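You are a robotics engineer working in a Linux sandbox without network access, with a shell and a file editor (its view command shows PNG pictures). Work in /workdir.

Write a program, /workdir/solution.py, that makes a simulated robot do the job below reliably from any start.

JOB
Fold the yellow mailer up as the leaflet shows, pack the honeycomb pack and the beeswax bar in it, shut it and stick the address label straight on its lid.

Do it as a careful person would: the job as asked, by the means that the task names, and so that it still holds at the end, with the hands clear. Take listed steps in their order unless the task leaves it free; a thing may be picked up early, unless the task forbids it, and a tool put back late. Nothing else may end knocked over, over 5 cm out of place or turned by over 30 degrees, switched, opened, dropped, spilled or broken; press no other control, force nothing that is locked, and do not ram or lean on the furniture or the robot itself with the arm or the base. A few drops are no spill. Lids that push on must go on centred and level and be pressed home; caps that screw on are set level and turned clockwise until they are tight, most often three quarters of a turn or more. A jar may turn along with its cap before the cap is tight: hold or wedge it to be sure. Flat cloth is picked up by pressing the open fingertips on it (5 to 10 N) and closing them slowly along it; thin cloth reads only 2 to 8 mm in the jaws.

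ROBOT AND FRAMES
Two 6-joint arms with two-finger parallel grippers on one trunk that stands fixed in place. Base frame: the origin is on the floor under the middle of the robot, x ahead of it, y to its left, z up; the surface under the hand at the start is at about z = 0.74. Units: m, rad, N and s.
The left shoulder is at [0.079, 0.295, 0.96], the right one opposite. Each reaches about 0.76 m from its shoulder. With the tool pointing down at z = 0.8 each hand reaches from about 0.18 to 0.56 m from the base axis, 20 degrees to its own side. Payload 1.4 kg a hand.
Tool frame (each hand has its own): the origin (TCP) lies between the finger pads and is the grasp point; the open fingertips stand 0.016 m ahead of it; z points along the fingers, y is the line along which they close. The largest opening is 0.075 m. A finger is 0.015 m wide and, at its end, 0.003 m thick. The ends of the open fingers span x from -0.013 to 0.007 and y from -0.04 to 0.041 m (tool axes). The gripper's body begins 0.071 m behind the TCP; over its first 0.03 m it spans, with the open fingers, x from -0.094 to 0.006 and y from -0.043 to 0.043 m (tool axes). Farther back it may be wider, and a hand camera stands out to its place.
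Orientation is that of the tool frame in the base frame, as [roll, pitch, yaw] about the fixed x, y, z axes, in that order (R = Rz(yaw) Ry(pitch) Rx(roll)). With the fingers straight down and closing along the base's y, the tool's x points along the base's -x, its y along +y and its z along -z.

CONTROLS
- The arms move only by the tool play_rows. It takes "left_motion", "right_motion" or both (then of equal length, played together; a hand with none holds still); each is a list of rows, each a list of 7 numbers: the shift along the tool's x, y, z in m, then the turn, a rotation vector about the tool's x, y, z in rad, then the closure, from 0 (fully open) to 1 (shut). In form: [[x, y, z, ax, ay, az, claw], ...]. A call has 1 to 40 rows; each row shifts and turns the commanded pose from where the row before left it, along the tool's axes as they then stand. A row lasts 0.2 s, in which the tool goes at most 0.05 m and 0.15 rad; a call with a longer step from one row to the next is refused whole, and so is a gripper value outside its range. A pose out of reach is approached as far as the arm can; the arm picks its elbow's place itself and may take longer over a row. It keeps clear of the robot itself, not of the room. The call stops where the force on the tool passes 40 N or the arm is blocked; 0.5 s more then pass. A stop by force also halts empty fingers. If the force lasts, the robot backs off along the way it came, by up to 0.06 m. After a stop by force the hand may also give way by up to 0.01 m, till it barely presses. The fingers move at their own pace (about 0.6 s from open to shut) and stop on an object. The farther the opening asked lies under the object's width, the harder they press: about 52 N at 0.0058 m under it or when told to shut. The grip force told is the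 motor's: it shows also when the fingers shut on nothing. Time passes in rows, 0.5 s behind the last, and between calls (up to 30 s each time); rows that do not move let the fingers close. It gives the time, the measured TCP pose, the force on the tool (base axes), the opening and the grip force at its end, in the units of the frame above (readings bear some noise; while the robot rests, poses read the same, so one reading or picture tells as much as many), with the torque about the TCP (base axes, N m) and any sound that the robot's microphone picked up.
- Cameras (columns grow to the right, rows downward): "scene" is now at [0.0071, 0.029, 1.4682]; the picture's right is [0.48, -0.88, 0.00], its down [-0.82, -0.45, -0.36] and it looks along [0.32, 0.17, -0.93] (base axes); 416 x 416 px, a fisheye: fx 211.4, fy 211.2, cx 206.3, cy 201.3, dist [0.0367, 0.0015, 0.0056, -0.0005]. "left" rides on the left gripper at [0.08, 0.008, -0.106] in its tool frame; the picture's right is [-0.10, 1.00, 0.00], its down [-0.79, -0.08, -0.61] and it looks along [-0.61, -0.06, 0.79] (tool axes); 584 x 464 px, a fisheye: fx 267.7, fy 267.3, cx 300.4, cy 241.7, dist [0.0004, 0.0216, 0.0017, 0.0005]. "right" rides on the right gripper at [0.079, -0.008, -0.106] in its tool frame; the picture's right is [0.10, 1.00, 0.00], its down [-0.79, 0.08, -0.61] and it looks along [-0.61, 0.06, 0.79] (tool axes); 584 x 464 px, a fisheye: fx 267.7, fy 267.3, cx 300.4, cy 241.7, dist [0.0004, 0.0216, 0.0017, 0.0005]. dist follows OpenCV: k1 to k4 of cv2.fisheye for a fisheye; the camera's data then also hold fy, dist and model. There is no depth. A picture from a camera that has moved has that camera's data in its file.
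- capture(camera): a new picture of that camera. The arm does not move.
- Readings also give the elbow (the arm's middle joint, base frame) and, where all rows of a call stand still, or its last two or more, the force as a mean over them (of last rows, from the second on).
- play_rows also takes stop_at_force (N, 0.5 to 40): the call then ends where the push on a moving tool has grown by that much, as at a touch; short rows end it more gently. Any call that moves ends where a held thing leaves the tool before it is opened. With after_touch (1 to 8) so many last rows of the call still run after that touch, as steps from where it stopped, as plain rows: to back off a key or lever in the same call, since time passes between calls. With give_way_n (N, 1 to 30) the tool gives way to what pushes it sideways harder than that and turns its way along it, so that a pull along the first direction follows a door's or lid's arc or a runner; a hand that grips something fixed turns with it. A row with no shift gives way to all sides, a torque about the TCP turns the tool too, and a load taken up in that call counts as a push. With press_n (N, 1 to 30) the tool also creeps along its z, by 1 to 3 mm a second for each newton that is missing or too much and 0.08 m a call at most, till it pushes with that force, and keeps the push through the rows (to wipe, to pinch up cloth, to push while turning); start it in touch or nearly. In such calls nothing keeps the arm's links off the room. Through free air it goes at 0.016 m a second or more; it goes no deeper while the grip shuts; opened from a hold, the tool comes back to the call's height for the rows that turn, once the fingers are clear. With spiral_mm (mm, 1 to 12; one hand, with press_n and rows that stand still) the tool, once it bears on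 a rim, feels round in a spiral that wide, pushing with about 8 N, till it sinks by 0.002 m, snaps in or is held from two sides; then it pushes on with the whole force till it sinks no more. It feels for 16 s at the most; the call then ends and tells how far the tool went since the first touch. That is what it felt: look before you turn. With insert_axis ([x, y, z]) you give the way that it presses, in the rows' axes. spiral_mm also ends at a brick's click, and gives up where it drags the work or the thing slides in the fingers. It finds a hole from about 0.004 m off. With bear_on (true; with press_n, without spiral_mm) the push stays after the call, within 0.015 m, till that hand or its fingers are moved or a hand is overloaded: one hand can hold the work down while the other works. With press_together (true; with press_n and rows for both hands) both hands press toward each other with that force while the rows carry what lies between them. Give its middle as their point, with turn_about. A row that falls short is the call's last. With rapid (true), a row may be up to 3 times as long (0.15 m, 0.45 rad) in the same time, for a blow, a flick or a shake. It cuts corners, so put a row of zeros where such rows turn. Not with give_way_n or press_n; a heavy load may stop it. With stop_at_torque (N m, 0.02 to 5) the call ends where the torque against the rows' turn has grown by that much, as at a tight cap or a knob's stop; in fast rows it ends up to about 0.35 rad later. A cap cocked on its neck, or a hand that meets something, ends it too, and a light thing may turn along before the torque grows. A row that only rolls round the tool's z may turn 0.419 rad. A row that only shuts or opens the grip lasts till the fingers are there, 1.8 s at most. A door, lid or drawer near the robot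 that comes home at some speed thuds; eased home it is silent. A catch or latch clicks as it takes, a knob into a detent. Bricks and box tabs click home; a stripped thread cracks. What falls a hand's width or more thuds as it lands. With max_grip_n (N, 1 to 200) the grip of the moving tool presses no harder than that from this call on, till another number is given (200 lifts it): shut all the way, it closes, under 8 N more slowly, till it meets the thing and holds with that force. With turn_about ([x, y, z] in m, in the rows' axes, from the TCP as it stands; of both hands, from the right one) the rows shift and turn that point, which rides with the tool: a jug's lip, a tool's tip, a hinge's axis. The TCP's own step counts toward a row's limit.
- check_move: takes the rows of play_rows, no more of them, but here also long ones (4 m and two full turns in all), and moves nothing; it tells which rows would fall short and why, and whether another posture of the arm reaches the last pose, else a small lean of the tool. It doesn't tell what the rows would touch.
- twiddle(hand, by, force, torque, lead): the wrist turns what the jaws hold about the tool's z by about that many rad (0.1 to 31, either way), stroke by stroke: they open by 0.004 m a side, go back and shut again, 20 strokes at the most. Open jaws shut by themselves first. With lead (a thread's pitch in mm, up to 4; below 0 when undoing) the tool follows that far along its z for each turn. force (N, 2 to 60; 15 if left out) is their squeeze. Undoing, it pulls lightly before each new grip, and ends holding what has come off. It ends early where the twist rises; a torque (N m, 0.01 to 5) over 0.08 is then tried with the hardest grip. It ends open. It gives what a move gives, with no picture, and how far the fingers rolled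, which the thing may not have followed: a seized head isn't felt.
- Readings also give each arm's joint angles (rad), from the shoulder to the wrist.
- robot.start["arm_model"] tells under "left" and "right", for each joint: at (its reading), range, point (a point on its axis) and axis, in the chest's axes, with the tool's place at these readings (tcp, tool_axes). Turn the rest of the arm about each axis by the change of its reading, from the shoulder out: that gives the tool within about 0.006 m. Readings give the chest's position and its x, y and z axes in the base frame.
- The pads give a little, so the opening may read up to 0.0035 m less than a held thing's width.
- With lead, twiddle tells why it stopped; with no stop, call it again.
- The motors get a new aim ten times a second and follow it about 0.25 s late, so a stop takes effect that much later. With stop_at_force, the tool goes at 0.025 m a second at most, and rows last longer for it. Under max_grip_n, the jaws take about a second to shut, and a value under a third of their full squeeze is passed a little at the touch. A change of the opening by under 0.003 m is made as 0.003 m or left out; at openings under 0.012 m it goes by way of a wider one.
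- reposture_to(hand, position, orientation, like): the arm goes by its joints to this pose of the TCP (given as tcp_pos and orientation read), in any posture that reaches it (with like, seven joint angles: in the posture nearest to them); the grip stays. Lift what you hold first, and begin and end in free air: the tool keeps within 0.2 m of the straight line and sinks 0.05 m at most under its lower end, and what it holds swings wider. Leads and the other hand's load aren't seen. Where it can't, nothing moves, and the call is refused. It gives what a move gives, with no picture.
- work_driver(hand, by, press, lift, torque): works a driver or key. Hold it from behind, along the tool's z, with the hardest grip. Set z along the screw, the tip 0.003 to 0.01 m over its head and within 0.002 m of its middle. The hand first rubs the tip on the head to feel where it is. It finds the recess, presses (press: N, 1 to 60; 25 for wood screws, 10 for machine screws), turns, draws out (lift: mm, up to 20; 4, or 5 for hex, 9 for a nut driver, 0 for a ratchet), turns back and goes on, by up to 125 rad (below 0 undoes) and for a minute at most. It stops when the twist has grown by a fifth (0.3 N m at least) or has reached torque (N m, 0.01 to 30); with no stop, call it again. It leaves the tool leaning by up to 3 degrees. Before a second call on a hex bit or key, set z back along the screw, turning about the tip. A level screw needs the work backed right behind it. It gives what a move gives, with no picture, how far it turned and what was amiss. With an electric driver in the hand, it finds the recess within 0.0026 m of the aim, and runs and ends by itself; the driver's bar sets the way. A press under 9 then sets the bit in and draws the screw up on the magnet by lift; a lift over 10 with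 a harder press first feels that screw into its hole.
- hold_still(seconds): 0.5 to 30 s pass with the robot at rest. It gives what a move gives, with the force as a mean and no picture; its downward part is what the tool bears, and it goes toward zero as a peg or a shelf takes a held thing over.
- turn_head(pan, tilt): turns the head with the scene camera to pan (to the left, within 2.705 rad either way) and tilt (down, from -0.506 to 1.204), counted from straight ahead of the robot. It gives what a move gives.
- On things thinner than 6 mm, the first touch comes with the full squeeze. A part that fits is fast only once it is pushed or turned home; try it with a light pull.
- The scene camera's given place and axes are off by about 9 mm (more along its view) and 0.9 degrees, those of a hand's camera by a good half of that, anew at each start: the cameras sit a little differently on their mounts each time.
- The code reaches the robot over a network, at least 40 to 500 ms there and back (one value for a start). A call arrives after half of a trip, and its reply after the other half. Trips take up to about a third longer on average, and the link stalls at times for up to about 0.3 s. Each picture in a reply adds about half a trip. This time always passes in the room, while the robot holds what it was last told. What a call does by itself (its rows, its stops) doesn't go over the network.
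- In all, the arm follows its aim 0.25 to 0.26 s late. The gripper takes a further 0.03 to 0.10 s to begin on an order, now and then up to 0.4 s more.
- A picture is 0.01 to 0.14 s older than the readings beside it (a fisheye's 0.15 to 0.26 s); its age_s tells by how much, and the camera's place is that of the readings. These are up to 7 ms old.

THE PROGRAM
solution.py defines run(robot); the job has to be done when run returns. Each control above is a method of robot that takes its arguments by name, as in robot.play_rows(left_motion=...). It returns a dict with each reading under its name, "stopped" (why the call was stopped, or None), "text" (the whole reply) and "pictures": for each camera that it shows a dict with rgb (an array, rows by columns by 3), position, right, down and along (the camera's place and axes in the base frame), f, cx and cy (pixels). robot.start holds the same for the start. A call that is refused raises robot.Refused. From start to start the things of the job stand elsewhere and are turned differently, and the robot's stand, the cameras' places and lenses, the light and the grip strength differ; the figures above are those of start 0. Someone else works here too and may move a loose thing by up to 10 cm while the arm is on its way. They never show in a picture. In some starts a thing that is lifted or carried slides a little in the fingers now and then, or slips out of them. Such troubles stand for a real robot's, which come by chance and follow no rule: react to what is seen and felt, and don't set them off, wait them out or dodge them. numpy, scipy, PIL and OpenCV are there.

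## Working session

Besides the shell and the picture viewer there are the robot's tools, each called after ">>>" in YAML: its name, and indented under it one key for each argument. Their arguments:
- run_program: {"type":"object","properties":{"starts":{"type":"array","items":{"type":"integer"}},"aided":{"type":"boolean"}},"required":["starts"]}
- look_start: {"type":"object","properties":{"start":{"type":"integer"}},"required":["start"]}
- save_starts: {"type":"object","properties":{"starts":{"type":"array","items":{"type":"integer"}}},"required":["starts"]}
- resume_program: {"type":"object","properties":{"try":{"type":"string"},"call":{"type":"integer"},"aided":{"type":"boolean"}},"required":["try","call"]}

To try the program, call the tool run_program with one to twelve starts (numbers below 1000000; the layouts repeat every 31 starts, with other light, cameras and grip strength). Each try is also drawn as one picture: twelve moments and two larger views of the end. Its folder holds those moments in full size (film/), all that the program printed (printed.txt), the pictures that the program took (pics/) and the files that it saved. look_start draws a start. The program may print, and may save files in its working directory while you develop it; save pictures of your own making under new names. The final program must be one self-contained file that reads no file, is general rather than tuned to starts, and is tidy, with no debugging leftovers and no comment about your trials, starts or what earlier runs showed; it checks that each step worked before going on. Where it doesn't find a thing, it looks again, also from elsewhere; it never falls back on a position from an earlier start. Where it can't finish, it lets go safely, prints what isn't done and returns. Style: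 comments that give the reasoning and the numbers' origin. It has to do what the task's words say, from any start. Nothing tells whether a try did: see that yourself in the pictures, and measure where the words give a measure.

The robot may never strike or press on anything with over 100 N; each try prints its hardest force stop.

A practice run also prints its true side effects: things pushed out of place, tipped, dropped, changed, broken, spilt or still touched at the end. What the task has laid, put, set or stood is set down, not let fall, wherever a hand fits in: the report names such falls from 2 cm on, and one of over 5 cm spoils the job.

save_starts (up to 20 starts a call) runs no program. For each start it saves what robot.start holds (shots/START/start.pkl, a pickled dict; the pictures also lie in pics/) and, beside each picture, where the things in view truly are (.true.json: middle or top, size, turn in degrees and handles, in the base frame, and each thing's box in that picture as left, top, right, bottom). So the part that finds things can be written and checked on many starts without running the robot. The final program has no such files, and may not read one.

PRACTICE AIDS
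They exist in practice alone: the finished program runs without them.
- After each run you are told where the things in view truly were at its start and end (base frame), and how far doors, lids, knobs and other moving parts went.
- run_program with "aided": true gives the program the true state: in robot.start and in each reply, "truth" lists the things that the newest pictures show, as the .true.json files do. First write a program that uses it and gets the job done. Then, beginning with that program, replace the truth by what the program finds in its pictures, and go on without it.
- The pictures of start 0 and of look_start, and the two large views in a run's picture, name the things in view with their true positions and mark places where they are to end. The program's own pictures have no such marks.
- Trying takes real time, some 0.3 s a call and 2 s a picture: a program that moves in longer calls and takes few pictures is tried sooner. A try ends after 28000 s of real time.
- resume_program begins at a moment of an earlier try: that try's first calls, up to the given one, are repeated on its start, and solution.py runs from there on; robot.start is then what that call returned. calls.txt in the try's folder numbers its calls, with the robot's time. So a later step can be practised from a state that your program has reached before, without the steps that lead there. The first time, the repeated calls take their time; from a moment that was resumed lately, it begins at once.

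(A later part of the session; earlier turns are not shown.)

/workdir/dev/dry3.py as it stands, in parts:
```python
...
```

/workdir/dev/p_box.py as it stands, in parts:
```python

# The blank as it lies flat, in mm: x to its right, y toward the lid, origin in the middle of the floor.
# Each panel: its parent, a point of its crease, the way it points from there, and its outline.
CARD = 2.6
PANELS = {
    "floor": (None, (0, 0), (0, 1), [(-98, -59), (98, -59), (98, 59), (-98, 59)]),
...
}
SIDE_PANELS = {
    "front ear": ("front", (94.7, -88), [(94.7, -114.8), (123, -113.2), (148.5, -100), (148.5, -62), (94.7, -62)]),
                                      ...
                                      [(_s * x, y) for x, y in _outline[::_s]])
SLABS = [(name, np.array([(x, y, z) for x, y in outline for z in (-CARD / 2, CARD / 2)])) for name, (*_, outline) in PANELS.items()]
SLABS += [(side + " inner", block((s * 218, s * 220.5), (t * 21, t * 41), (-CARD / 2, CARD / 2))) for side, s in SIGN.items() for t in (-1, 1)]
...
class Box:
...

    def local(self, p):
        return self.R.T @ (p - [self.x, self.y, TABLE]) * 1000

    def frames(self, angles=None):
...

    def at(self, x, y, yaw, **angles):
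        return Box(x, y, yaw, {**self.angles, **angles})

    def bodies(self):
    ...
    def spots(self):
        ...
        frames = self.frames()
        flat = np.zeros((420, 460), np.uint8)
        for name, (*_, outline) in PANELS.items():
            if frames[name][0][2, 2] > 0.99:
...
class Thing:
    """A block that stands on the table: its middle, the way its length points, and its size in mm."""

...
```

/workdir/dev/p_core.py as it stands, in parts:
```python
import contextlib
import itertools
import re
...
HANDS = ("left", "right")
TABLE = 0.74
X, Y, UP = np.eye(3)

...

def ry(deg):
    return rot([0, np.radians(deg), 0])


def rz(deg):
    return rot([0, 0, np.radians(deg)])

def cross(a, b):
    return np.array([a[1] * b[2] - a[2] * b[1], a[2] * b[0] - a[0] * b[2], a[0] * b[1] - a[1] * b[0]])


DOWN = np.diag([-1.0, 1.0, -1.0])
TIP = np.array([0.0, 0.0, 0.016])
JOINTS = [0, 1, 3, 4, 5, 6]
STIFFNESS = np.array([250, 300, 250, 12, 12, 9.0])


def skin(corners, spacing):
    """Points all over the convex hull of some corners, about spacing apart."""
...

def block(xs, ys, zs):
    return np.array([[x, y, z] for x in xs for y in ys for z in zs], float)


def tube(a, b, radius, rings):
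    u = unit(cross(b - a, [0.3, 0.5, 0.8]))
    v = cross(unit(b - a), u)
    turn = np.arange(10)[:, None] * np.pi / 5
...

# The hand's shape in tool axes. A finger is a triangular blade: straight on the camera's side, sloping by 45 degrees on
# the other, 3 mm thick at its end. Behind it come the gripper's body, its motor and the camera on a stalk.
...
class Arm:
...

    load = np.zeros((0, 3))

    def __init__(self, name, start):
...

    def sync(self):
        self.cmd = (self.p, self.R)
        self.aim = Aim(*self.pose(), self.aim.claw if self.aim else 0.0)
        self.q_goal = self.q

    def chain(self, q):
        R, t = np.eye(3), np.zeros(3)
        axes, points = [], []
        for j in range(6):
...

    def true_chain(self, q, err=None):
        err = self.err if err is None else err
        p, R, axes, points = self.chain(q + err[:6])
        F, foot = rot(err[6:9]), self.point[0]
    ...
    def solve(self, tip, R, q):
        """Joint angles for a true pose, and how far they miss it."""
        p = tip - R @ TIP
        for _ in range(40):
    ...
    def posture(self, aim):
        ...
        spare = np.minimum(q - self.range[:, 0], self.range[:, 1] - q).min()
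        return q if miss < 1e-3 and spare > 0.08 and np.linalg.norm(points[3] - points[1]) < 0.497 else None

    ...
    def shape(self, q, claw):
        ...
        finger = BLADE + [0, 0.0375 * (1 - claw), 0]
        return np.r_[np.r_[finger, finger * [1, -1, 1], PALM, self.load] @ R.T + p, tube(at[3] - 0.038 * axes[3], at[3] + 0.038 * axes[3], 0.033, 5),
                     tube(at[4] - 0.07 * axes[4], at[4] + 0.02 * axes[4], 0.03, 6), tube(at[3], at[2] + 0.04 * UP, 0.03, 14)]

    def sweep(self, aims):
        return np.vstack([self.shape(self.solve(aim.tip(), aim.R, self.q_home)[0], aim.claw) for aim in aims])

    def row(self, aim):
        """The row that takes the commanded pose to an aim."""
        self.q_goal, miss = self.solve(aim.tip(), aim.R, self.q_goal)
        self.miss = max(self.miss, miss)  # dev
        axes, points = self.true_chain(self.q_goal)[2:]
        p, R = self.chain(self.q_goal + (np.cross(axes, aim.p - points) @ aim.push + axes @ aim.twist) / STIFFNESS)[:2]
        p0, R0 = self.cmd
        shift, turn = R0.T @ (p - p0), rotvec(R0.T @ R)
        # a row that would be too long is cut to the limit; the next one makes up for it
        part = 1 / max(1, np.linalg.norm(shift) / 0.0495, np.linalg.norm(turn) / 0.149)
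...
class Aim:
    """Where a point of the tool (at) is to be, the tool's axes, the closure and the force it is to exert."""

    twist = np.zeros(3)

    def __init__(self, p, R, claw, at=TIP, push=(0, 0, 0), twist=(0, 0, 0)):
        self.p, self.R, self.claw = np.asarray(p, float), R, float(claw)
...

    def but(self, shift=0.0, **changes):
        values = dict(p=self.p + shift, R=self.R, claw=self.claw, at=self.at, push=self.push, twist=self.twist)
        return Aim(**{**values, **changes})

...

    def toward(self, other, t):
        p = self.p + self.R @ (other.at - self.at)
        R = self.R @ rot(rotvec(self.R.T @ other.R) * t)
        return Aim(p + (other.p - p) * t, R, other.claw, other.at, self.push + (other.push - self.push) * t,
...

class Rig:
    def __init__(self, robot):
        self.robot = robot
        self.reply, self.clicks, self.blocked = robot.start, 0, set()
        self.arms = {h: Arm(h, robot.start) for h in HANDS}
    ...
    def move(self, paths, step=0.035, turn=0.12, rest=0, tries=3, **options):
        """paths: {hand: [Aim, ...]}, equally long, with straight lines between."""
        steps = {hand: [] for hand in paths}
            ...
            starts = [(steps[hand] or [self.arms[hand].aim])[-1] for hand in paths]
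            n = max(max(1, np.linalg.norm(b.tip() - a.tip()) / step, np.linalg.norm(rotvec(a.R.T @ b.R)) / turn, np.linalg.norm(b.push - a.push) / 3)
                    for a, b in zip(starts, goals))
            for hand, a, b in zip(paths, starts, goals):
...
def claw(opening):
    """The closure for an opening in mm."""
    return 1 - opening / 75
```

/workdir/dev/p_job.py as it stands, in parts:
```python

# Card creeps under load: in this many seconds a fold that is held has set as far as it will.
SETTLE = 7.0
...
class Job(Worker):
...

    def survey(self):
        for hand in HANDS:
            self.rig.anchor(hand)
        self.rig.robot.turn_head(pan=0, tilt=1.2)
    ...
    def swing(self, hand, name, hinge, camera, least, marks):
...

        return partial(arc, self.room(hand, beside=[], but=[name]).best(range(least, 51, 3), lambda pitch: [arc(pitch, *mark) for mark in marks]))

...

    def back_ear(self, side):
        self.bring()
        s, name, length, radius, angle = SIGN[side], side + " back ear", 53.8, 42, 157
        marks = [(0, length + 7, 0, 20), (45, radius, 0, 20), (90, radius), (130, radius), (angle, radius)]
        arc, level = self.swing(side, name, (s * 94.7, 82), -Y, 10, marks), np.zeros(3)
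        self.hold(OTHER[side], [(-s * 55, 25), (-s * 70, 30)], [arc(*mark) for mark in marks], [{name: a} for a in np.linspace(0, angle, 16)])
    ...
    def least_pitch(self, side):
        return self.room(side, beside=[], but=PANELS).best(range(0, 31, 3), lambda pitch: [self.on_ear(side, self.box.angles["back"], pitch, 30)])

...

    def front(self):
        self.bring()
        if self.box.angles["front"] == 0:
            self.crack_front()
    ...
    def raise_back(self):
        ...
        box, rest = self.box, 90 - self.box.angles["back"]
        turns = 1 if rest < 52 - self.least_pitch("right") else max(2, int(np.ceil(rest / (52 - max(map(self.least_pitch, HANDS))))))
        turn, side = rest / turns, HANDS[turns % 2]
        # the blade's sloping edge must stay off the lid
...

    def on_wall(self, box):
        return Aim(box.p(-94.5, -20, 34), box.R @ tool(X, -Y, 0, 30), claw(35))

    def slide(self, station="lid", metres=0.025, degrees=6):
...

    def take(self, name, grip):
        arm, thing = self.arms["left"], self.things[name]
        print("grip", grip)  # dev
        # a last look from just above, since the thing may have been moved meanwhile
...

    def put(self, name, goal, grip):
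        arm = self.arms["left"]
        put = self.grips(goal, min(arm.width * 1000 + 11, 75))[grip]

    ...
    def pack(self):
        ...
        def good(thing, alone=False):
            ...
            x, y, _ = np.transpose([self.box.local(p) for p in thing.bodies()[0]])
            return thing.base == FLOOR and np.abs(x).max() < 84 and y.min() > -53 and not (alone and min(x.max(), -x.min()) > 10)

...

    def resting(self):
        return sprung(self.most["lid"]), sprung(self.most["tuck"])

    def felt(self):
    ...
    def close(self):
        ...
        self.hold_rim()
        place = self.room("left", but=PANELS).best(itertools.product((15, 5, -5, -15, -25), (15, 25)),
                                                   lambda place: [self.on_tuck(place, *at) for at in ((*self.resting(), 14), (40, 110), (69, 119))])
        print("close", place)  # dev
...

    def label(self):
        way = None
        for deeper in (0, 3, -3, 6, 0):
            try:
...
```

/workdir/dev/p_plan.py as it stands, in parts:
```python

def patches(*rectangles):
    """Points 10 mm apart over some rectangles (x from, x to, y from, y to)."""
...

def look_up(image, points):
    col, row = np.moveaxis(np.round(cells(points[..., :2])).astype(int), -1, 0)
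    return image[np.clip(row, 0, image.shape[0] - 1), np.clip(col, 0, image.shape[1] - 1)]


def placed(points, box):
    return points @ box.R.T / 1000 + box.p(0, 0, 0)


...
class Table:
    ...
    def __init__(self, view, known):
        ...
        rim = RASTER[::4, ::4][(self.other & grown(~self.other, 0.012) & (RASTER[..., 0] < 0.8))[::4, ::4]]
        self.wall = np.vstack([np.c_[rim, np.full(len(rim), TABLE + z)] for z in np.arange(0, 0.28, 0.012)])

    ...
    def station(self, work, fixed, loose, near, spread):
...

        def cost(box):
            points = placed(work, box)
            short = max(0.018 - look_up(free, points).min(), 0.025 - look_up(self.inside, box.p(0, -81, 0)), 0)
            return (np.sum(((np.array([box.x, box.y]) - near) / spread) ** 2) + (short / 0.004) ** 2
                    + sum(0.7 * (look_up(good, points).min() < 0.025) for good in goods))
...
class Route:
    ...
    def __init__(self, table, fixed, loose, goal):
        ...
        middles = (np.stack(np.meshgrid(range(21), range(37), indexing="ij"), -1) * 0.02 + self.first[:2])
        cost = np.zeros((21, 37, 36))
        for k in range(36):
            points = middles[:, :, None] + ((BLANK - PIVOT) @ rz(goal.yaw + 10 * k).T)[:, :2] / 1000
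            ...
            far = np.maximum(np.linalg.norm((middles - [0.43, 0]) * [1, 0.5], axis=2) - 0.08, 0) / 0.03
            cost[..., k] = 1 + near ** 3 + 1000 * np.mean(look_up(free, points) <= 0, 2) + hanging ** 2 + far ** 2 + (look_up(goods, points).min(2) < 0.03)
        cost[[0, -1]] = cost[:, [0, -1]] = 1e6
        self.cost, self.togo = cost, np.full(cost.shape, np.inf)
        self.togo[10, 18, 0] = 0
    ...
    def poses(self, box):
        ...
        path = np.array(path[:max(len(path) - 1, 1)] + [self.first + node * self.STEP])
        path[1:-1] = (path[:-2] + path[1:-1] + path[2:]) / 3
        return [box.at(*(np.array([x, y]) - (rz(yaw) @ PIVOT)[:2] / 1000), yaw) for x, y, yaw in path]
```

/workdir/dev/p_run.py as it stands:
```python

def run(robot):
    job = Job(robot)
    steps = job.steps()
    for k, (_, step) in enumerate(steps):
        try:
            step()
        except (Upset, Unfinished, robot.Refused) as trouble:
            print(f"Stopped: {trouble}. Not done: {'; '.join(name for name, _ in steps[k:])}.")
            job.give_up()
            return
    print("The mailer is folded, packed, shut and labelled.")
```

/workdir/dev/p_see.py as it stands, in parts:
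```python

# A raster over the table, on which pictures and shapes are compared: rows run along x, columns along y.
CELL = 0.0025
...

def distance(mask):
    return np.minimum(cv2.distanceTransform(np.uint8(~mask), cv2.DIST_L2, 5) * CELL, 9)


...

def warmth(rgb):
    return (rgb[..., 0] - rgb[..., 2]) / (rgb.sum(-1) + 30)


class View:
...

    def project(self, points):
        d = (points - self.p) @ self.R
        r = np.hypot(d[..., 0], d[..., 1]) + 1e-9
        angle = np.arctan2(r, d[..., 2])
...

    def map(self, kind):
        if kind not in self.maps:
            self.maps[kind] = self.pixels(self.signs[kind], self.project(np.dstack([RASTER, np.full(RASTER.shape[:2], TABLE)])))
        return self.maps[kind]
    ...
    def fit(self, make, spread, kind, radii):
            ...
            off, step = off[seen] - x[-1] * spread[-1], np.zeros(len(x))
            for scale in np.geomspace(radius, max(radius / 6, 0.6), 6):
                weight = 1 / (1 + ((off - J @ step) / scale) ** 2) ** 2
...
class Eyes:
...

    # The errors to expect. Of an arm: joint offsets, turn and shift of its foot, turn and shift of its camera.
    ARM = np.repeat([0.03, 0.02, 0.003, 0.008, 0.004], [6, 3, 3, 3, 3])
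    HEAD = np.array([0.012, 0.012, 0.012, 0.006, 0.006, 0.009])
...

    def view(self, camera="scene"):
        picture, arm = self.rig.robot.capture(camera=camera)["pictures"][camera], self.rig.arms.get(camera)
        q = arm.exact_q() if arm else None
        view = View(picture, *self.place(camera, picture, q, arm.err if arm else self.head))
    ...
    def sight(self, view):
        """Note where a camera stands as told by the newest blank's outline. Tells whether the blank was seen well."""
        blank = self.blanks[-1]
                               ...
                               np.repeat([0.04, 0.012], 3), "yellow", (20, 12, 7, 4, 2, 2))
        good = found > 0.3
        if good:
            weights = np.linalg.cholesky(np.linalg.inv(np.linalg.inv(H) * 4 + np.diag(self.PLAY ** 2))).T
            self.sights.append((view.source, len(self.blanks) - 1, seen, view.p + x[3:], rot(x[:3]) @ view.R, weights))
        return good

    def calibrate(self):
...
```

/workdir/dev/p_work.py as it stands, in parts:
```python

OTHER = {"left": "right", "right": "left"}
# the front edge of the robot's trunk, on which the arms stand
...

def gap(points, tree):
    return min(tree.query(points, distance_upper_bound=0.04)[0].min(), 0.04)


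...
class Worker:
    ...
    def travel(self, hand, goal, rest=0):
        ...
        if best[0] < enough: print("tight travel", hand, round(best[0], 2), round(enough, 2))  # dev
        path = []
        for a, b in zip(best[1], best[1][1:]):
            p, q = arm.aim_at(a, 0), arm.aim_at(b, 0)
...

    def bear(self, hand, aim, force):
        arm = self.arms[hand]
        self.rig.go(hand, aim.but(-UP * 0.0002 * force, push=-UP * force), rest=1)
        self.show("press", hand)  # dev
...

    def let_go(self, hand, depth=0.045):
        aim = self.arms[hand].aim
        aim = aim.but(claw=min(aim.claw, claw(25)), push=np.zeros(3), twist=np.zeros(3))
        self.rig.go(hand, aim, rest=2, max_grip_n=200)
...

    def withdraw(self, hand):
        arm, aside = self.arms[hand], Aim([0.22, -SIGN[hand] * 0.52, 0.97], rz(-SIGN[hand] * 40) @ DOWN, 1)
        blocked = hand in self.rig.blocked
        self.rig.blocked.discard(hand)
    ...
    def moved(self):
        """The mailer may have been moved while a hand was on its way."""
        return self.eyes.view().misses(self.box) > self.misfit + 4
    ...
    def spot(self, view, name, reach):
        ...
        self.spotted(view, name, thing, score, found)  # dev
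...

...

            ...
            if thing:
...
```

```bash
cd /workdir/dev; sed -i 's/^SPOIL=True/SPOIL=False/' x_dev.py; python3 mk.py find label; sed -n 1,40p dry.py; cat alldry.sh; cat /tmp/ed.py; time python3 dry3.py 68:128 2>&1 | cut -c1-1500; cp rec.pkl /tmp/rec128.pkl
```

```text
"""kinematic stand-in for the robot: checks reach, row limits and clearances"""
import sys,os,pickle,importlib.util,numpy as np
from scipy.spatial.transform import Rotation as Rot
os.makedirs('/tmp/dry',exist_ok=True);os.chdir('/tmp/dry')
def loadsol(path='/workdir/solution.py'):
    sp=importlib.util.spec_from_file_location('sol',path);m=importlib.util.module_from_spec(sp);sp.loader.exec_module(m);return m
class Fake:
    dry=1
    class Refused(Exception): pass
    def __init__(s,S,start):
        s.S=S;s.start=start;s.r=dict(start,text='');s.t=0;s.n=0
        s.a={h:S.Arm(h,start) for h in('left','right')};s.w={h:0.075 for h in s.a};s.real={h:a.q for h,a in s.a.items()}
        row=S.Arm.row;s.plan={h:[] for h in s.a}
        def spy(a,aim):
            o=row(a,aim);s.plan[a.name].append((o,a.q_goal,aim));return o
        S.Arm.row=spy
    def load(s,job):
        for h,a in job.arms.items(): s.a[h].cmd=a.cmd;s.real[h]=s.a[h].q=a.q_goal;s.w[h]=0.075*(1-a.aim.claw);s.r.update({h+'_joint angles':list(np.insert(a.q_goal,2,0)),h+'_grip_width':s.w[h]})
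    def play_rows(s,left_motion=None,right_motion=None,**k):
        s.n+=1;M={h:r for h,r in(('left',left_motion),('right',right_motion)) if r};n=len(left_motion or right_motion);assert n<=40;tr=[]
        for i in range(n):
            for h,rows in M.items():
                r=np.array(rows[i]);assert np.linalg.norm(r[:3])<=0.05 and np.linalg.norm(r[3:6])<=0.15 and 0<=r[6]<=1,r
                a=s.a[h];p,R=a.cmd;p=p+R@r[:3];R=R@s.S.rot(r[3:6]);a.cmd=(p,R);s.w[h]=0.075*(1-r[6])
                for o,q,aim in s.plan[h]:
                    if o is rows[i]: s.real[h]=q;a.last=aim
            tr.append((dict(s.real),dict(s.w)))
        for h in M:
            a=s.a[h];q=list(s.real[h]);p,R=a.chain(s.real[h])[:2];q.insert(2,0);z=a.last.p[2]
            s.r.update({h+'_tcp_pos':list(p),h+'_orientation':list(Rot.from_matrix(R).as_euler('xyz')),h+'_joint angles':q,h+'_grip_width':s.w[h],h+'_wrist_force':list(np.array([0,0,max(0,(0.7425-z)*3000)])-a.last.push)})
            s.plan[h]=s.plan[h][-200:]
        s.t+=0.2*n+0.8;s.r.update(stopped=None,time=s.t);return dict(s.r,trace=tr[::-2][::-1])
    def reposture_to(s,**k): return dict(s.r)
    def hold_still(s,seconds): s.t+=seconds;return dict(s.r)
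    def turn_head(s,**k): return dict(s.r)
    def capture(s,camera): return dict(s.r)
if __name__=='__main__':
    S=loadsol();f=Fake(S,pickle.load(open(f'/workdir/shots/{sys.argv[1]}/start.pkl','rb')))
    S.run(f);print('time',round(f.t),'calls',f.n)
    os.system('grep "reach" log.txt | head -12; python3 /workdir/dev/view.py /tmp/dry')
# all layouts kinematically up to a stage
for r in 62:0 61:1 62:2 60:3 63:4 62:5 63:6 60:7 60:8 62:9 60:10 62:11 62:12 62:13 62:14 63:15 61:16 63:17 63:18 60:19 63:20 63:21 61:22 63:23 63:24 61:25 63:26 61:27 63:28 63:29 62:30; do echo "--- $r"; nice -n 19 python3 dry3.py $r $1 2>&1 | tail -3; done
import sys
def sub(f,a,b):
    s=open(f).read()
    if s.count(a)!=1: print('!!!',f,s.count(a),a[:70]); return
    open(f,'w').write(s.replace(a,b))
time 946 calls 365
hands/trunk :100/100 bring:100/100 rbe:38/100 front:55/37 lfe:43/100 lbe:43/100 rfe:37/100 lr:48/73 rr:41/37 seat:100/37 pack:100/64 wings:80/100 tuck:100/59 close:34/100 turn:100/45 label:28/56
stations [((0.39), (-0.06)), ((0.38), (0.005)), ((0.39), np.; == bring; == rbe; == front; == lfe; == lbe; == rfe; tight left 0.71; == lr; == rr; == seat; == pack; tight left 0.3; tight left 0.7; tight left 0.7; tight left 0.7; grip (0, -1); grip (40, -1); tight left 0.3; tight left 0.64; grip (0, 1); grip (40, -1); == wings; == tuck; == close; == turn; == label; 
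real	0m58.325s
user	0m58.211s
sys	0m0.230s
cp: cannot stat 'rec.pkl': No such file or directory
```

```bash
cd /workdir/dev; cp /tmp/dry/rec.pkl /tmp/rec128.pkl; python3 - <<'E'
import sys; sys.path.insert(0,'/tmp')
from ed import sub
f='p_core.py'
sub(f,'''import contextlib
''','''"""Fold a flat mailer into a box, pack two goods in it, shut it and stick a label on its lid.

The parts of this file, in order: the arms; the mailer's shape; seeing; room on the table; what all steps need; the steps.
Places are in metres in the base frame, and in mm in the axes of the mailer or of a thing. Turns and folds are in degrees.
"""
import contextlib
''')
sub(f,'''TABLE = 0.74
''','''# the height of the table's top, as given with the job
TABLE = 0.74
''')
sub(f,'''def ry(deg):
    return rot([0, np.radians(deg), 0])


''','')
sub(f,'''def cross(a, b):
''','''def cross(a, b):
    """For single vectors this is much faster than np.cross, and time passes while the program computes."""
''')
sub(f,'''DOWN = np.diag([-1.0, 1.0, -1.0])
TIP = np.array([0.0, 0.0, 0.016])
JOINTS = [0, 1, 3, 4, 5, 6]
STIFFNESS = np.array([250, 300, 250, 12, 12, 9.0])


''','')
sub(f,'''def block(xs, ys, zs):
''','''def block(xs, ys, zs):
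    """The points of a grid; with two values each, the corners of a block."""
''')
sub(f,'''def tube(a, b, radius, rings):
''','''def tube(a, b, radius, rings):
    """Points on a cylinder from a to b."""
''')
sub(f,'''# The hand's shape in tool axes.''','''# ======== The arms

# the tool's axes with the fingers straight down, and the fingertips' place in the tool frame
DOWN = np.diag([-1.0, 1.0, -1.0])
TIP = np.array([0.0, 0.0, 0.016])
# Seven angles are read for six joints; the third never changes.
JOINTS = [0, 1, 3, 4, 5, 6]
# The joints are springs, in N m a radian: this is how far each one lags behind its order under a known push.
STIFFNESS = np.array([250, 300, 250, 12, 12, 9.0])
# The hand's shape in tool axes.''')
sub(f,'''    load = np.zeros((0, 3))
''','''    # points on what the hand carries, in tool axes
    load = np.zeros((0, 3))
''')
sub(f,'''    def sync(self):
''','''    def sync(self):
        """Take the place where the arm stands for the one that it was last sent to."""
''')
sub(f,'''    def chain(self, q):
''','''    def chain(self, q):
        """The tool's place and axes as they would be read, and each joint's axis and a point on it."""
''')
sub(f,'''    def true_chain(self, q, err=None):
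''','''    def true_chain(self, q, err=None):
        """The same with the arm's errors: where it truly stands."""
''')
sub(f,'''        """Joint angles for a true pose, and how far they miss it."""
''','''        """Joint angles for a true pose, and how far they miss it. Damped Newton steps; a radian counts as 0.2 m."""
''')
sub(f,'''        return q if miss < 1e-3 and spare > 0.08 and np.linalg.norm(points[3] - points[1]) < 0.497 else None''',
'''        bent = np.linalg.norm(points[3] - points[1]) < 0.497
        return q if miss < 1e-3 and spare > 0.08 and bent else None''')
sub(f,'''        return np.r_[np.r_[finger, finger * [1, -1, 1], PALM, self.load] @ R.T + p, tube(at[3] - 0.038 * axes[3], at[3] + 0.038 * axes[3], 0.033, 5),
                     tube(at[4] - 0.07 * axes[4], at[4] + 0.02 * axes[4], 0.03, 6), tube(at[3], at[2] + 0.04 * UP, 0.03, 14)]''',
'''        return np.r_[np.r_[finger, finger * [1, -1, 1], PALM, self.load] @ R.T + p,
                     tube(at[3] - 0.038 * axes[3], at[3] + 0.038 * axes[3], 0.033, 5),
                     tube(at[4] - 0.07 * axes[4], at[4] + 0.02 * axes[4], 0.03, 6),
                     tube(at[3], at[2] + 0.04 * UP, 0.03, 14)]''')
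sub(f,'''    def sweep(self, aims):
''','''    def sweep(self, aims):
        """The arm's shape at each of some aims."""
''')
sub(f,'''        """The row that takes the commanded pose to an aim."""
        self.q_goal, miss = self.solve(aim.tip(), aim.R, self.q_goal)
        self.miss = max(self.miss, miss)  # dev
        axes, points = self.true_chain(self.q_goal)[2:]
        p, R = self.chain(self.q_goal + (np.cross(axes, aim.p - points) @ aim.push + axes @ aim.twist) / STIFFNESS)[:2]
''','''        """The row that takes the commanded pose to an aim. To push, the soft joints are sent beyond it."""
        self.q_goal, miss = self.solve(aim.tip(), aim.R, self.q_goal)  # dev
        #final self.q_goal = self.solve(aim.tip(), aim.R, self.q_goal)[0]
        self.miss = max(self.miss, miss)  # dev
        axes, points = self.true_chain(self.q_goal)[2:]
        torques = np.cross(axes, aim.p - points) @ aim.push + axes @ aim.twist
        p, R = self.chain(self.q_goal + torques / STIFFNESS)[:2]
''')
sub(f,'''        # a row that would be too long is cut to the limit; the next one makes up for it''','''        # a row that would be too long is cut to the limit of 0.05 m and 0.15 rad; the next one makes up for it''')
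sub(f,'''    """Where a point of the tool (at) is to be, the tool's axes, the closure and the force it is to exert."""

    twist = np.zeros(3)

''','''    """Where a point of the tool (at) is to be, the tool's axes, the closure, and the force and torque to exert."""

''')
sub(f,'''    def but(self, shift=0.0, **changes):
''','''    def but(self, shift=0.0, **changes):
        """A copy that is shifted or otherwise changed."""
''')
sub(f,'''    def toward(self, other, t):
''','''    def toward(self, other, t):
        """The aim at a part t of the way to another."""
''')
sub(f,'''class Rig:
''','''class Rig:
    """Both arms: turns aims into rows, and keeps the readings."""

''')
sub(f,'''        """paths: {hand: [Aim, ...]}, equally long, with straight lines between."""''','''        """paths: {hand: [Aim, ...]}, equally long, with straight lines between. A row goes at most a step and a turn,
        and adds at most 3 N. rest: the number of still rows at the end."""''')
sub(f,'''            n = max(max(1, np.linalg.norm(b.tip() - a.tip()) / step, np.linalg.norm(rotvec(a.R.T @ b.R)) / turn, np.linalg.norm(b.push - a.push) / 3)
                    for a, b in zip(starts, goals))''','''            n = max(max(1, np.linalg.norm(b.tip() - a.tip()) / step, np.linalg.norm(rotvec(a.R.T @ b.R)) / turn,
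                        np.linalg.norm(b.push - a.push) / 3) for a, b in zip(starts, goals))''')
sub(f,'''    """The closure for an opening in mm."""''','''    """The closure for an opening in mm, of 75 at the most."""''')

f='p_box.py'
sub(f,'''# The blank as it lies flat, in mm: x to its right, y toward the lid, origin in the middle of the floor.
# Each panel: its parent, a point of its crease, the way it points from there, and its outline.
CARD = 2.6
''','''# ======== The mailer's shape

# The blank as it lies flat, measured on its outline, in mm: x to its right, y toward the lid, origin in the middle of the floor.
# Each panel: its parent, a point of its crease, the way it points from there, and its outline. CARD is its thickness.
CARD = 2.6
''')
sub(f,'''SIDE_PANELS = {''','''# the panels on the right; those on the left are their mirror images
SIDE_PANELS = {''')
sub(f,'''SLABS = [(name, np''','''# the corners of each panel and of the four locking tabs, and points all over each panel
SLABS = [(name, np''')
sub(f,'''    def local(self, p):
''','''    def local(self, p):
        """The reverse of p."""
''')
sub(f,'''    def at(self, x, y, yaw, **angles):
''','''    def at(self, x, y, yaw, **angles):
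        """The same mailer elsewhere, or with some creases changed."""
''')
sub(f,'''        flat = np.zeros((420, 460), np.uint8)
''','''        # a drawing of the blank with one pixel to a mm
        flat = np.zeros((420, 460), np.uint8)
''')
sub(f,'''    """A block that stands on the table: its middle, the way its length points, and its size in mm."""''','''    """A block: its middle, the way its length points, its size in mm, and the height that it lies at."""''')

f='p_see.py'
sub(f,'''# A raster over the table,''','''# ======== Seeing

# A raster over the table,''')
sub(f,'''def distance(mask):
''','''def distance(mask):
    """How far each cell is from the nearest marked one."""
''')
sub(f,'''def warmth(rgb):
''','''def warmth(rgb):
    """Red against blue, nearly free of the brightness. The 30 keeps dark grain from counting as a colour."""
''')
sub(f,'''    def project(self, points):
''','''    def project(self, points):
        """Columns and rows of some points, by OpenCV's fisheye model."""
''')
sub(f,'''    def map(self, kind):
''','''    def map(self, kind):
        """The signs of a kind of colour, as seen on the table's raster."""
''')
sub(f,'''            for scale in np.geomspace(''','''            # edges that lie far off the fit count less and less, since they belong to something else
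            for scale in np.geomspace(''')
sub(f,'''    # The errors to expect. Of an arm: joint offsets, turn and shift of its foot, turn and shift of its camera.
''','''    # The errors to expect, from the few degrees and millimetres by which the readings are said to be off. Of an arm: joint offsets, turn and
    # shift of its foot, turn and shift of its camera. Of the head's camera: turn and shift.
''')
sub(f,'''    def view(self, camera="scene"):
''','''    def view(self, camera="scene"):
        """A new picture."""
''')
sub(f,'''        """Note where a camera stands as told by the newest blank's outline. Tells whether the blank was seen well."""''','''        """Note where a camera stands as told by the newest blank's outline, if enough of that is seen."""''')
sub(f,'''        good = found > 0.3
        if good:
''','''        if found > 0.3:
''')
sub(f,'''weights))
        return good
''','''weights))
''')

f='p_plan.py'
sub(f,'''def patches(*rectangles):''','''# ======== Room on the table

def patches(*rectangles):''')
sub(f,'''def look_up(image, points):
''','''def look_up(image, points):
    """The raster's values at some places."""
''')
sub(f,'''def placed(points, box):
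''','''def placed(points, box):
    """Points in the mailer's axes, in the base frame."""
''')
sub(f,'''        self.wall = np.vstack(''','''        # the height of such things is not known, so the hands take them for walls as high as the leaflet
        self.wall = np.vstack(''')
sub(f,'''        def cost(box):
            points = placed(work, box)
''','''        def cost(box):
            # 18 mm of room cover the errors of sight and sliding; goods in the way only cost the time to move them
            points = placed(work, box)
''')
sub(f,'''            cost[..., k] = 1 + near ** 3 + 1000 * np.mean(look_up(free, points) <= 0, 2) + hanging ** 2 + far ** 2 + (look_up(goods, points).min(2) < 0.03)
        cost[[0, -1]] = cost[:, [0, -1]] = 1e6
''','''            hitting, clearing = np.mean(look_up(free, points) <= 0, 2), look_up(goods, points).min(2) < 0.03
            cost[..., k] = 1 + near ** 3 + 1000 * hitting + hanging ** 2 + far ** 2 + clearing
        # the turns wrap round, but the places must not
        cost[[0, -1]] = cost[:, [0, -1]] = 1e6
''')
sub(f,'''        cost = np.zeros((21, 37, 36))
''','''        # a pose costs more where the blank is near an obstacle, hangs over the edge, is far from the hands, or meets the goods
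        cost = np.zeros((21, 37, 36))
''')
sub(f,'''        path[1:-1] = (path''','''        # smooth the grid's steps out
        path[1:-1] = (path''')

f='p_work.py'
sub(f,'''OTHER = {"left"''','''# ======== What all steps need

OTHER = {"left"''')
sub(f,'''def gap(points, tree):
''','''def gap(points, tree):
    """The least distance between two sets of points, up to 4 cm."""
''')
sub(f,'''        path = []
        for a, b in zip(best[1]''','''        # the steps stay a little under a row's limits, so that the arm keeps to the route
        path = []
        for a, b in zip(best[1]''')
sub(f,'''    def bear(self, hand, aim, force):
''','''    def bear(self, hand, aim, force):
        """Push down on what the fingertip touches."""
''')
sub(f,'''    def let_go(self, hand, depth=0.045):
''','''    def let_go(self, hand, depth=0.045):
        """Open the jaws a little, and back off along the fingers."""
''')
sub(f,'''    def withdraw(self, hand):
''','''    def withdraw(self, hand):
        """End a pinch or a push, and go to the side of the trunk."""
''')
sub(f,'''        """The mailer may have been moved while a hand was on its way."""''','''        """The mailer may have been moved while a hand was on its way; the table then shows where card should be."""''')
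sub(f,'''        return thing if score > 0.42 and found > 0.25 else None''','''        # a thing in plain view scores 0.6 to 0.9, one that is partly hidden less
        return thing if score > 0.42 and found > 0.25 else None''')
sub(f,'''    def find(self, name, view=None):
''','''    def find(self, name, view=None):
        """Search the box and the table for a thing, in new pictures too if need be."""
''')

f='p_job.py'
sub(f,'''# Card creeps under load''','''# ======== The steps

# Card creeps under load''')
sub(f,'''        return partial(arc, self.room(hand, beside=[], but=[name]).best(range(least, 51, 3), lambda pitch: [arc(pitch, *mark) for mark in marks]))''',
'''        room = self.room(hand, beside=[], but=[name])
        return partial(arc, room.best(range(least, 51, 3), lambda pitch: [arc(pitch, *mark) for mark in marks]))''')
sub(f,'''        return self.room(side, beside=[], but=PANELS).best(range(0, 31, 3), lambda pitch: [self.on_ear(side, self.box.angles["back"], pitch, 30)])''',
'''        """The least pitch with which a hand reaches its back ear."""
        room = self.room(side, beside=[], but=PANELS)
        return room.best(range(0, 31, 3), lambda pitch: [self.on_ear(side, self.box.angles["back"], pitch, 30)])''')
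sub(f,'''        turns = 1 if rest < 52 - self.least_pitch("right") else max(2, int(np.ceil(rest / (52 - max(map(self.least_pitch, HANDS))))))
''','''        # each turn takes a hand from its least pitch to 52 degrees at the most
        turns = 1
        if rest >= 52 - self.least_pitch("right"):
            turns = max(2, int(np.ceil(rest / (52 - max(map(self.least_pitch, HANDS))))))
''')
sub(f,'''            return thing.base == FLOOR and np.abs(x).max() < 84 and y.min() > -53 and not (alone and min(x.max(), -x.min()) > 10)''',
'''            central = min(x.max(), -x.min()) > 10
            return thing.base == FLOOR and np.abs(x).max() < 84 and y.min() > -53 and not (alone and central)''')
sub(f,'''        place = self.room("left", but=PANELS).best(itertools.product((15, 5, -5, -15, -25), (15, 25)),
                                                   lambda place: [self.on_tuck(place, *at) for at in ((*self.resting(), 14), (40, 110), (69, 119))])''',
'''        places, marks = itertools.product((15, 5, -5, -15, -25), (15, 25)), ((*self.resting(), 14), (40, 110), (69, 119))
        place = self.room("left", but=PANELS).best(places, lambda place: [self.on_tuck(place, *at) for at in marks])''')
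sub(f,'''    def survey(self):
''','''    def survey(self):
        """Find everything, and choose the mailer's places for the flat work, the right side's roll and the lid."""
''')
sub(f,'''    def back_ear(self, side):
        self.bring()
''','''    def back_ear(self, side):
        """Crack the ear's crease, get a finger under the ear and fold it over, while the other hand pins the floor."""
        self.bring()
        # the finger works 12 mm short of the ear's end, which leaves room for the errors of the readings
''')
sub(f,'''    def front(self):
''','''    def front(self):
        """Crack the front wall's crease, get a finger under the wall and fold it over."""
''')
sub(f,'''    def on_wall(self, box):
''','''    def on_wall(self, box):
        """The left hand astride the locked left wall."""
''')
sub(f,'''    def take(self, name, grip):
''','''    def take(self, name, grip):
        """Pick a thing up. 25 N hold it well and do not crush it."""
''')
sub(f,'''    def put(self, name, goal, grip):
''','''    def put(self, name, goal, grip):
        """Set the carried thing down. The jaws open by only 11 mm, since the box leaves little room."""
''')
sub(f,'''    def resting(self):
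''','''    def resting(self):
        """Where the lid and the tuck flap stand when nothing holds them."""
''')
sub(f,'''    def label(self):
''','''    def label(self):
        """Peel the label, lay it and look at it. After a miss, the finger tries deeper or less deep under its end."""
''')
open('p_run.py','w').write('''

def run(robot):
    job = Job(robot)
    steps = job.steps()
    for k, (_, step) in enumerate(steps):
        try:
            step()
        except Exception as trouble:
            # whatever has gone wrong, the hands must not be left holding or pushing anything
            print(f"Stopped: {trouble}. Not done: {'; '.join(name for name, _ in steps[k:])}.")
            job.give_up()
            return
    print("The mailer is folded, packed, shut and labelled.")
''')
E
grep -h "spot scene\|spot left\|spot right" ../runs/06[5-8]*/log.txt | grep -v "found-1" | sed -E 's/.*spot (\w+) (\w+) .*score([0-9.-]+).*/\1 \2 \3/' | sort | awk '{k=$1" "$2; if(!(k in mn))mn[k]=$3; mx[k]=$3; n[k]++} END{for(k in mn)print k,mn[k],mx[k],n[k]}'; python3 wrap.py w | cut -c1-125
```

```text
scene label 0.83 0.90 213
right label 0.87 0.95 42
left pack 0.43 0.95 70
scene feeder 0.59 0.87 176
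scene pack 0.55 0.88 76
scene bar 0.39 0.67 92
left bar 0.61 0.88 68
BLADE = np.r_[skin(np.r_[block((6, -6), (0, 3), (16,)), block((6,), (0, 22), (-55,)),
                         block((-60,), (0, 24), (-35, -55))], 6),
              skin(np.r_[block((6,), (0, 22), (-55, -71)), block((-60,), (0, 24), (-35,)),
                         block((-100,), (0, 28), (-45, -71))], 10)] / 1000
PALM = np.r_[skin(block((-94, 6), (-43, 43), (-101, -71)), 12),
             tube(np.array([-44, 0, -101]), np.array([-44, 0, -200]), 33, 7),
             tube(np.array([-10, 0, -100]), np.array([80, 0, -122]), 12, 8),
             skin(block((68, 98), (-22, 22), (-136, -104)), 10)] / 1000
            self.note(self.robot.reposture_to(hand=hand, position=p.tolist(),
                                              like=list(self.reply[hand + "_joint angles"]),
            rows = {hand + "_motion": [self.arms[hand].row(aim) for aim in aims[first:first + 40]]
                    for hand, aims in steps.items()}
    "wing": ("lid", (87, 188),
             [(87, 119.5), (100, 123.5), (110, 131), (122, 146), (135.5, 168), (135.5, 209), (87, 225.5)]),
        PANELS[f"{_side} {_name}"] = (f"{_side} {_parent}"
                                      if _parent in SIDE_PANELS else _parent, (_s * _at[0], _at[1]), (_s, 0),
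SLABS = [(name, np.array([(x, y, z) for x, y in outline for z in (-CARD / 2, CARD / 2)]))
         for name, (*_, outline) in PANELS.items()]
SLABS += [(side + " inner", block((s * 218, s * 220.5), (t * 21, t * 41), (-CARD / 2, CARD / 2)))
          for side, s in SIGN.items() for t in (-1, 1)]
        points = np.vstack([FACES[name] @ R.T + t
                            for name, (R, t) in self.frames(angles).items() if name == "floor" or name not in but])
        spots = np.array([(x, y, CARD) for x in range(-210, 211, 15)
                          for y in range(-105, 280, 15) if inside[y + 125, x + 230] > 22])
        return [block((-length / 2, length / 2), (-width / 2, width / 2), (0, height)) @ rz(self.yaw).T / 1000
                + self.p(0, 0, 0)]
        self.warm, self.paper = warm, cv2.morphologyEx(rgb.min(-1), cv2.MORPH_CLOSE,
                                                       cv2.getStructuringElement(cv2.MORPH_ELLIPSE, (7, 7)))
        kinds = {"yellow": (yellow, table), "pale": (~table & (light > 105), table),
                 "dark": (~table & ~yellow & (light < 125), table),
            self.maps[kind] = self.pixels(self.signs[kind],
                                          self.project(np.dstack([RASTER, np.full(RASTER.shape[:2], TABLE)])))
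            template = (inside / inside.sum() - (near & ~inside) / (near & ~inside).sum())[row:row + height,
                                                                                           col:col + width]
            scores = cv2.matchTemplate(signs[row:row + height + 2 * pad, col:col + width + 2 * pad],
                                       np.float32(template / 2), cv2.TM_CCORR)
        hulls = [a + cv2.convexHull(np.float32(flat[a:b] * 1000), returnPoints=False)[:, 0]
                 for a, b in zip(firsts, firsts[1:])]
        beyond = self.shadow(points) + side[edge] * 3 * np.linalg.norm(points - self.p, axis=1,
                                                                       keepdims=True) / self.lens["f"]
            J = [np.sum((self.project(mix @ np.vstack(make(((x + dx) * spread)[:-1]))) - at) * normal, 1) / 0.01
                 for dx in np.eye(len(x))[:-1] * 0.01]
        moved = lambda x: thing.at(thing.x + x[0], thing.y + x[1], thing.yaw + x[2],
                                   **{n: thing.angles[n] + d for n, d in zip(loose, x[3:])})
        p, R = np.array(picture["position"]), Rotation.from_matrix(np.c_[picture["right"], picture["down"],
                                                                         picture["along"]]).as_matrix()
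            weight = np.r_[np.ones(len(x)),
                           np.repeat(1 / (1 + np.mean(off[len(x):].reshape(-1, 6) ** 2, 1) * (turn > 1) / 4), 6)]
    return np.vstack([block(np.linspace(x0, x1, int(abs(x1 - x0) / 10) + 2),
                            np.linspace(y0, y1, int((y1 - y0) / 10) + 2), [0])
BLANK = np.vstack([np.linspace([*a, 0], [*b, 0], 5) for *_, outline in PANELS.values()
                   for a, b in zip(outline, outline[1:] + outline[:1])])
        return min((Box(x, y, -90) for x in np.arange(0.38, 0.451, 0.005)
                    for y in np.arange(-0.12, 0.261, 0.005)), key=cost)
            node = node + self.MOVES[np.argmin(self.togo[index(node + self.MOVES)]
                                               + self.cost[index(node)] * self.LENGTHS)]
    return np.hypot(a.x - b.x, a.y - b.y) < metres and abs((a.yaw - b.yaw + symmetry / 2) % symmetry
                                                           - symmetry / 2) < degrees
        return min(gap(points, self.hard) / 0.038, gap(points, self.soft) / 0.01,
                   (low.min() - TABLE) / 0.015, ahead / 0.012)
        return Room(self.arms[hand], [other.sweep(beside)]
                    if beside else [], soft + ([self.table.wall] if self.table else []))
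        lifts = np.array([(0, 0, 0), (0, 0, 0.06), (0, 0, 0.13),
                          (-0.05, out * 0.06, 0.08), (0, out * 0.12, 0.1), (0, 0, 0.22)])
        outs, ins = [posture(start.but(lift), first) for lift in lifts], [posture(goal.but(lift), last)
                                                                          for lift in lifts]
            rows = max(np.linalg.norm(q.p - p.p) / 0.04,
                       np.linalg.norm(rotvec(p.R.T @ q.R)) / 0.125, np.abs(b - a).max() / 0.15)
            path += [arm.aim_at(q, start.claw if a is first else goal.claw)
                     for q in np.linspace(a, b, int(np.ceil(rows - 0.02)) + 1)[1:]]
        turns = [tool(rz(yaw) @ Y, rz(yaw) @ -X, lean, pitch)
                 for yaw in sorted(range(-120, 121, 20), key=lambda yaw: abs(yaw - 10 * SIGN[hand]))
        return [[Aim(p, R, 1, corner(R)) for p in points]
                for R in sorted(turns, key=lambda R: round(R[2, 2], 3)) if R[2, 2] < -0.63]
            other, better = view.refine(view.match(box, "yellow", reach, range(-turn, turn + 1, 5))[0],
                                        "yellow", loose, (8, 5, 3, 2))
        fits = [self.locate(view, self.box.at(self.box.x, self.box.y, self.box.yaw, **state), *wider)
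                for state in ({}, *others)]
                gone = [name for name, thing in self.things.items() if thing.base == FLOOR
                        or thing.base == TABLE and view.misses(thing) > 4]
        tipped = match(Thing(rough.x, rough.y, rough.yaw, (length, height, width),
                             rough.base)) if name in GOODS else flat
        rough, _ = view.match(Thing(last.x, last.y, last.yaw, last.size, base if name in GOODS else last.base),
                              kind, reach, range(0, 180, 10), known)
CURL = [(205, 19, 35, 0, 2), (194, 34, 35, 0, 2), (178, 47, 35, 0, 2),
        (150, 66, 38, 0), (120, 77, 40, 15), (98, 78, 40, 35),
        (79, 73, 32, 58), (64, 62, 18, 70), (60, 50, 6, 70),
        (60, 40, 0, 58), (60, 31, 0, 43), (61, 24, 0, 39), (73, 15, 0, 27)]
        failures = [{"back": back, **chain("left", *side)}
                    for back, side in ((46, LOOSE), (46, FLAT), (20, FLAT), (0, FLAT))]
                ("raise the back wall and lock the left side",
                 partial(self.lock, self.left_wall, {"back": 90, **chain("left", *LOCKED)}, *failures)),
                ("lock the right side",
                 partial(self.lock, self.right_wall, *[chain("right", *side) for side in (LOCKED, LOOSE, FLAT)])),
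        room = np.minimum.reduce([used - 0.07, self.table.clearance(self.besides(name)) - 0.08,
                                  self.table.inside - 0.065, np.zeros_like(used)])
        cost = 20 * (reach - 2 * room) + 6 * np.maximum(0.36 - RASTER[..., 0],
                                                        0) + np.linalg.norm(RASTER - [thing.x, thing.y], axis=2)
        used += [placed(work, box)
                 for work, box in zip((FLAT_WORK[len(BLANK):], ROLL_WORK, LID_WORK), self.stations.values())]
            paths[hand] = [room.best((Aim(p, R, 1, corner(R)) for R in turns), lambda aim: [aim, aim.but(UP * 0.02)])
                           for p in tracks[:, spot]]
        self.rig.move({hand: [path[0].but(-UP * 0.002), path[0].but(push=-UP * force)]
                       for hand, path in paths.items()}, step=0.01)
        self.rig.move({hand: [pull(a, b) for a, b in zip(path, path[1:])]
                       for hand, path in paths.items()}, step=0.012, rest=1)
        for metres, degrees in ((0.03, 12), (0.018, 7), (0.012, 5)) if near(goal, self.stations["flat"],
                                                                            0.001, 0.1) else ():
            if not self.glance(self.eyes.view()) or near(self.box, goal, 0.004, 1.2) or not near(self.box, goal,
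                                                                                                 metres, degrees):
        ranked = sorted(((np.degrees(np.arccos(-aim.R[2, 2])) + 8 * k, aim) for aims in poses
                         for k, aim in enumerate(aims)), key=lambda pair: pair[0])
            self.against(hand, start.but(level - UP * deep),
                         *[arc(0, length - 1, push).but(level - UP * deep * part) for part in (1, 0.85, 0.7, 0.55)])
                         *[arc(a, length - 1, push).but(level + UP * (0.001 + a / 12000))
                           for a in np.linspace(5, top, 7)])
            self.against(hand, arc(angle + min(1.2 * (force - self.arms[hand].force[2]), 9), radius, 0, 10, 30, drive),
                         rest=1)
        self.hold(OTHER[side], [(-s * 55, 25), (-s * 70, 30)], [arc(*mark) for mark in marks],
                  [{name: a} for a in np.linspace(0, angle, 16)])
            level = self.crack(side, self.swing(side, name, (s * 94.7, 82), -Y, 0, [(0, length + 9), (42, length)]),
                               length, 42, 9)
        self.against(side, *[arc(a, length - 4 - a / 4, 3.5, 20).but(level + UP * 0.002)
                             for a in range(0, 37, 6)], step=0.01)
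        tipped = lambda *angles: [self.on_ear("right", 0, pitch, 0).turned(hinge(), turn(a))
                                  for a in np.linspace(*angles)]
        self.hold("left", [(-15, -81)], tipped(0, angle, 3),
                  [(placed(FACES["floor"], self.box) - hinge()) @ turn(angle + 5).T + hinge()])
        marks = [(0, 64, 0, 25, 50), (0, radius, 0, 25, 50), (45, radius, 0, 20),
                 (90, radius), (130, radius), (angle, radius)]
        self.hold("right", [(40, 22), (60, 22)], [arc(*mark) for mark in marks],
                  [{"front": a} for a in np.linspace(0, angle, 16)])
        self.against("left", *[arc(a, radius, 3, 25 - a / 8, 50 - a / 2, min(a / 5, 3)).but(UP * 0.003)
                               for a in range(0, 37, 6)], step=0.01)
        first = self.room(side, beside=[], but=[name, "front"]).best(np.arange(now, now + 43, 3),
                                                                     lambda angle: [astride(angle)])
            self.rig.go(side, *[self.on_ear(side, back + b, first + b, 0).but(push=-UP * 5)
                                for b in np.linspace(0, turn, 9)], step=0.012)
            return Aim(self.box.p(s * x, -14, z) + drift, R, claw(opening),
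                       fingertip(R, inward, opening), inward * push)
        self.box.angles.update(chain(side, *(LOCKED if self.rig.clicks > clicks else FLAT
                                             if arm.width < 0.005 else LOOSE)))
            aim = self.room(hand).best((Aim(self.box.p(s * 92, -4, 61), R, 1) for R in turns),
                                       lambda aim: [aim.but(UP * 0.015)])
        return {(pitch, way): Aim(thing.p(0, 0, 7), rz(thing.yaw) @ tool(Y, way * X, 0, pitch),
                                  claw(opening), TIP + [0.006, 0, 0])
                      key=lambda p: np.linalg.norm(p - wanted)
                      + 5 * max(0.05 - look_up(free, np.linspace(top, p, 8)[3:]).min(), 0))
        over, start, stop, off = self.room("left", but=[name]).best(self.pressing("left", [top + UP * 0.025, top,
                                                                                           end, end + UP * 0.025]))
                lambda pair: [takes[pair[0]], puts[pair[1]], takes[pair[0]].but(UP * 0.045),
                              puts[pair[1]].but(self.over(goal))], least)
                        spares = [place for place in self.asides(name, distance(fill(self.box.bodies())))
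                                  if not near(place, thing, 0.02, 10, 180)]
                        spare = next((place for least in (0.7, 0.3)
                                      for place in spares if self.pair(name, place, goal(), least)), spares[0])
        return Aim(self.box.p(SIGN[side] * x, y, z), self.box.R @ tool(Y, SIGN[side] * X, 0, 50),
                   claw(opening), TIP - [0.006, 0, 0])
            return self.on_lid(side, 87 + reach * c, y + opening / 2, 136,
                               opening).but(push=box.R @ [-s * n, -c, 0] * force)
        return Aim(p, R, claw(72), fingertip(R, box.R @ -Y, 72),
                   np.linalg.lstsq(levers, moments, rcond=None)[0] * (off == 0))
        self.rig.go("left", *[aim.but(p=self.box.p(place[0], *at))
                              for at in ((-92, max(z, 75)), (-92, 165), (-50, 195))], step=0.02, rest=1)
            self.lead(place, [(6, 45, 0.1), (13, 50), (18, 62), (23, 78), (26, 85)],
                      [(27, 92)], [(28, 99)], [(29, 105)], [(30, 110)], until=101)
            self.rig.go("left", eased, *[eased.but(p=self.box.p(place[0], *at))
                                         for at in ((-50, 175), (-45, 215))], step=0.015)
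        places, marks = itertools.product((15, 5, -5, -15, -25), (15, 25)), ((*self.resting(), 14),
                                                                             (40, 110), (69, 119))
        self.lead(place, *[[(max(a, lid + 3), b)] for a, b in ((48, 68), (50, 80), (51, 92), (52, 105), (53, 113),
                                                               (55, 117), (60, 118), (65, 119), (69, 119))])
        self.rig.go("left", *[last.but(R=R, claw=claw(opening), at=fingertip(R, box.R @ -Y, opening))
                              for opening in np.linspace(68, 55, 5)], rest=1)
                              in ((78, 55, 55, 10), (80, 55, 61, 7), (82, 55, 67, 4),
                                  (84, 57, 72, 3))], step=0.008, rest=1)
            paths[hand] = self.room(hand, beside=[], but=PANELS).best([Aim(pose.p(s * x, 0, 20), pose.R @ R, 1)
                                                                       for pose, x in places] for R in turns)
            lower = lambda y, z, opening: self.on_label(label, way, y + s * opening / 2,
                                                        z + c * opening / 2, tilt, opening)
            curl = np.r_[np.linspace((deeper - 31, -10, 44), (deeper - 29, 1, 28), 5),
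                         np.linspace((deeper - 29, 1, 28), (-23, 11, 12), 5)[1:]]
            return [start.but(-start.R[:, 2] * 0.04),
                    start] + [lower(*at) for at in (*curl, (-20, 14, 0), (-23, 28, 0), (-30, 50, 0), (-30, 90, 0))]
            lambda how: [path(label, *how)[k] for k in (0, 1, 2, 11, 14)]
            + [self.on_label(self.address(), how[0], -25, 10, 40)])
        turns = [self.box.R @ tool(rz(yaw) @ Y, rz(yaw) @ -X, 0, pitch)
                 for pitch in (30, 40, 50) for yaw in (0, -15, -30)]
            (Aim(place.p(0, 24, 0), R, 1, TIP + [0.006, 0, 0]) for R in turns),
            lambda aim: [aim, aim.but(-aim.R[:, 2] * 0.05)])
        small, large = [view.fit(lambda x: sheet(held + x), [4, 5, turn, 3], "white", (25, 15, 8, 4, 2))
                        for turn in (2, 8)]
```

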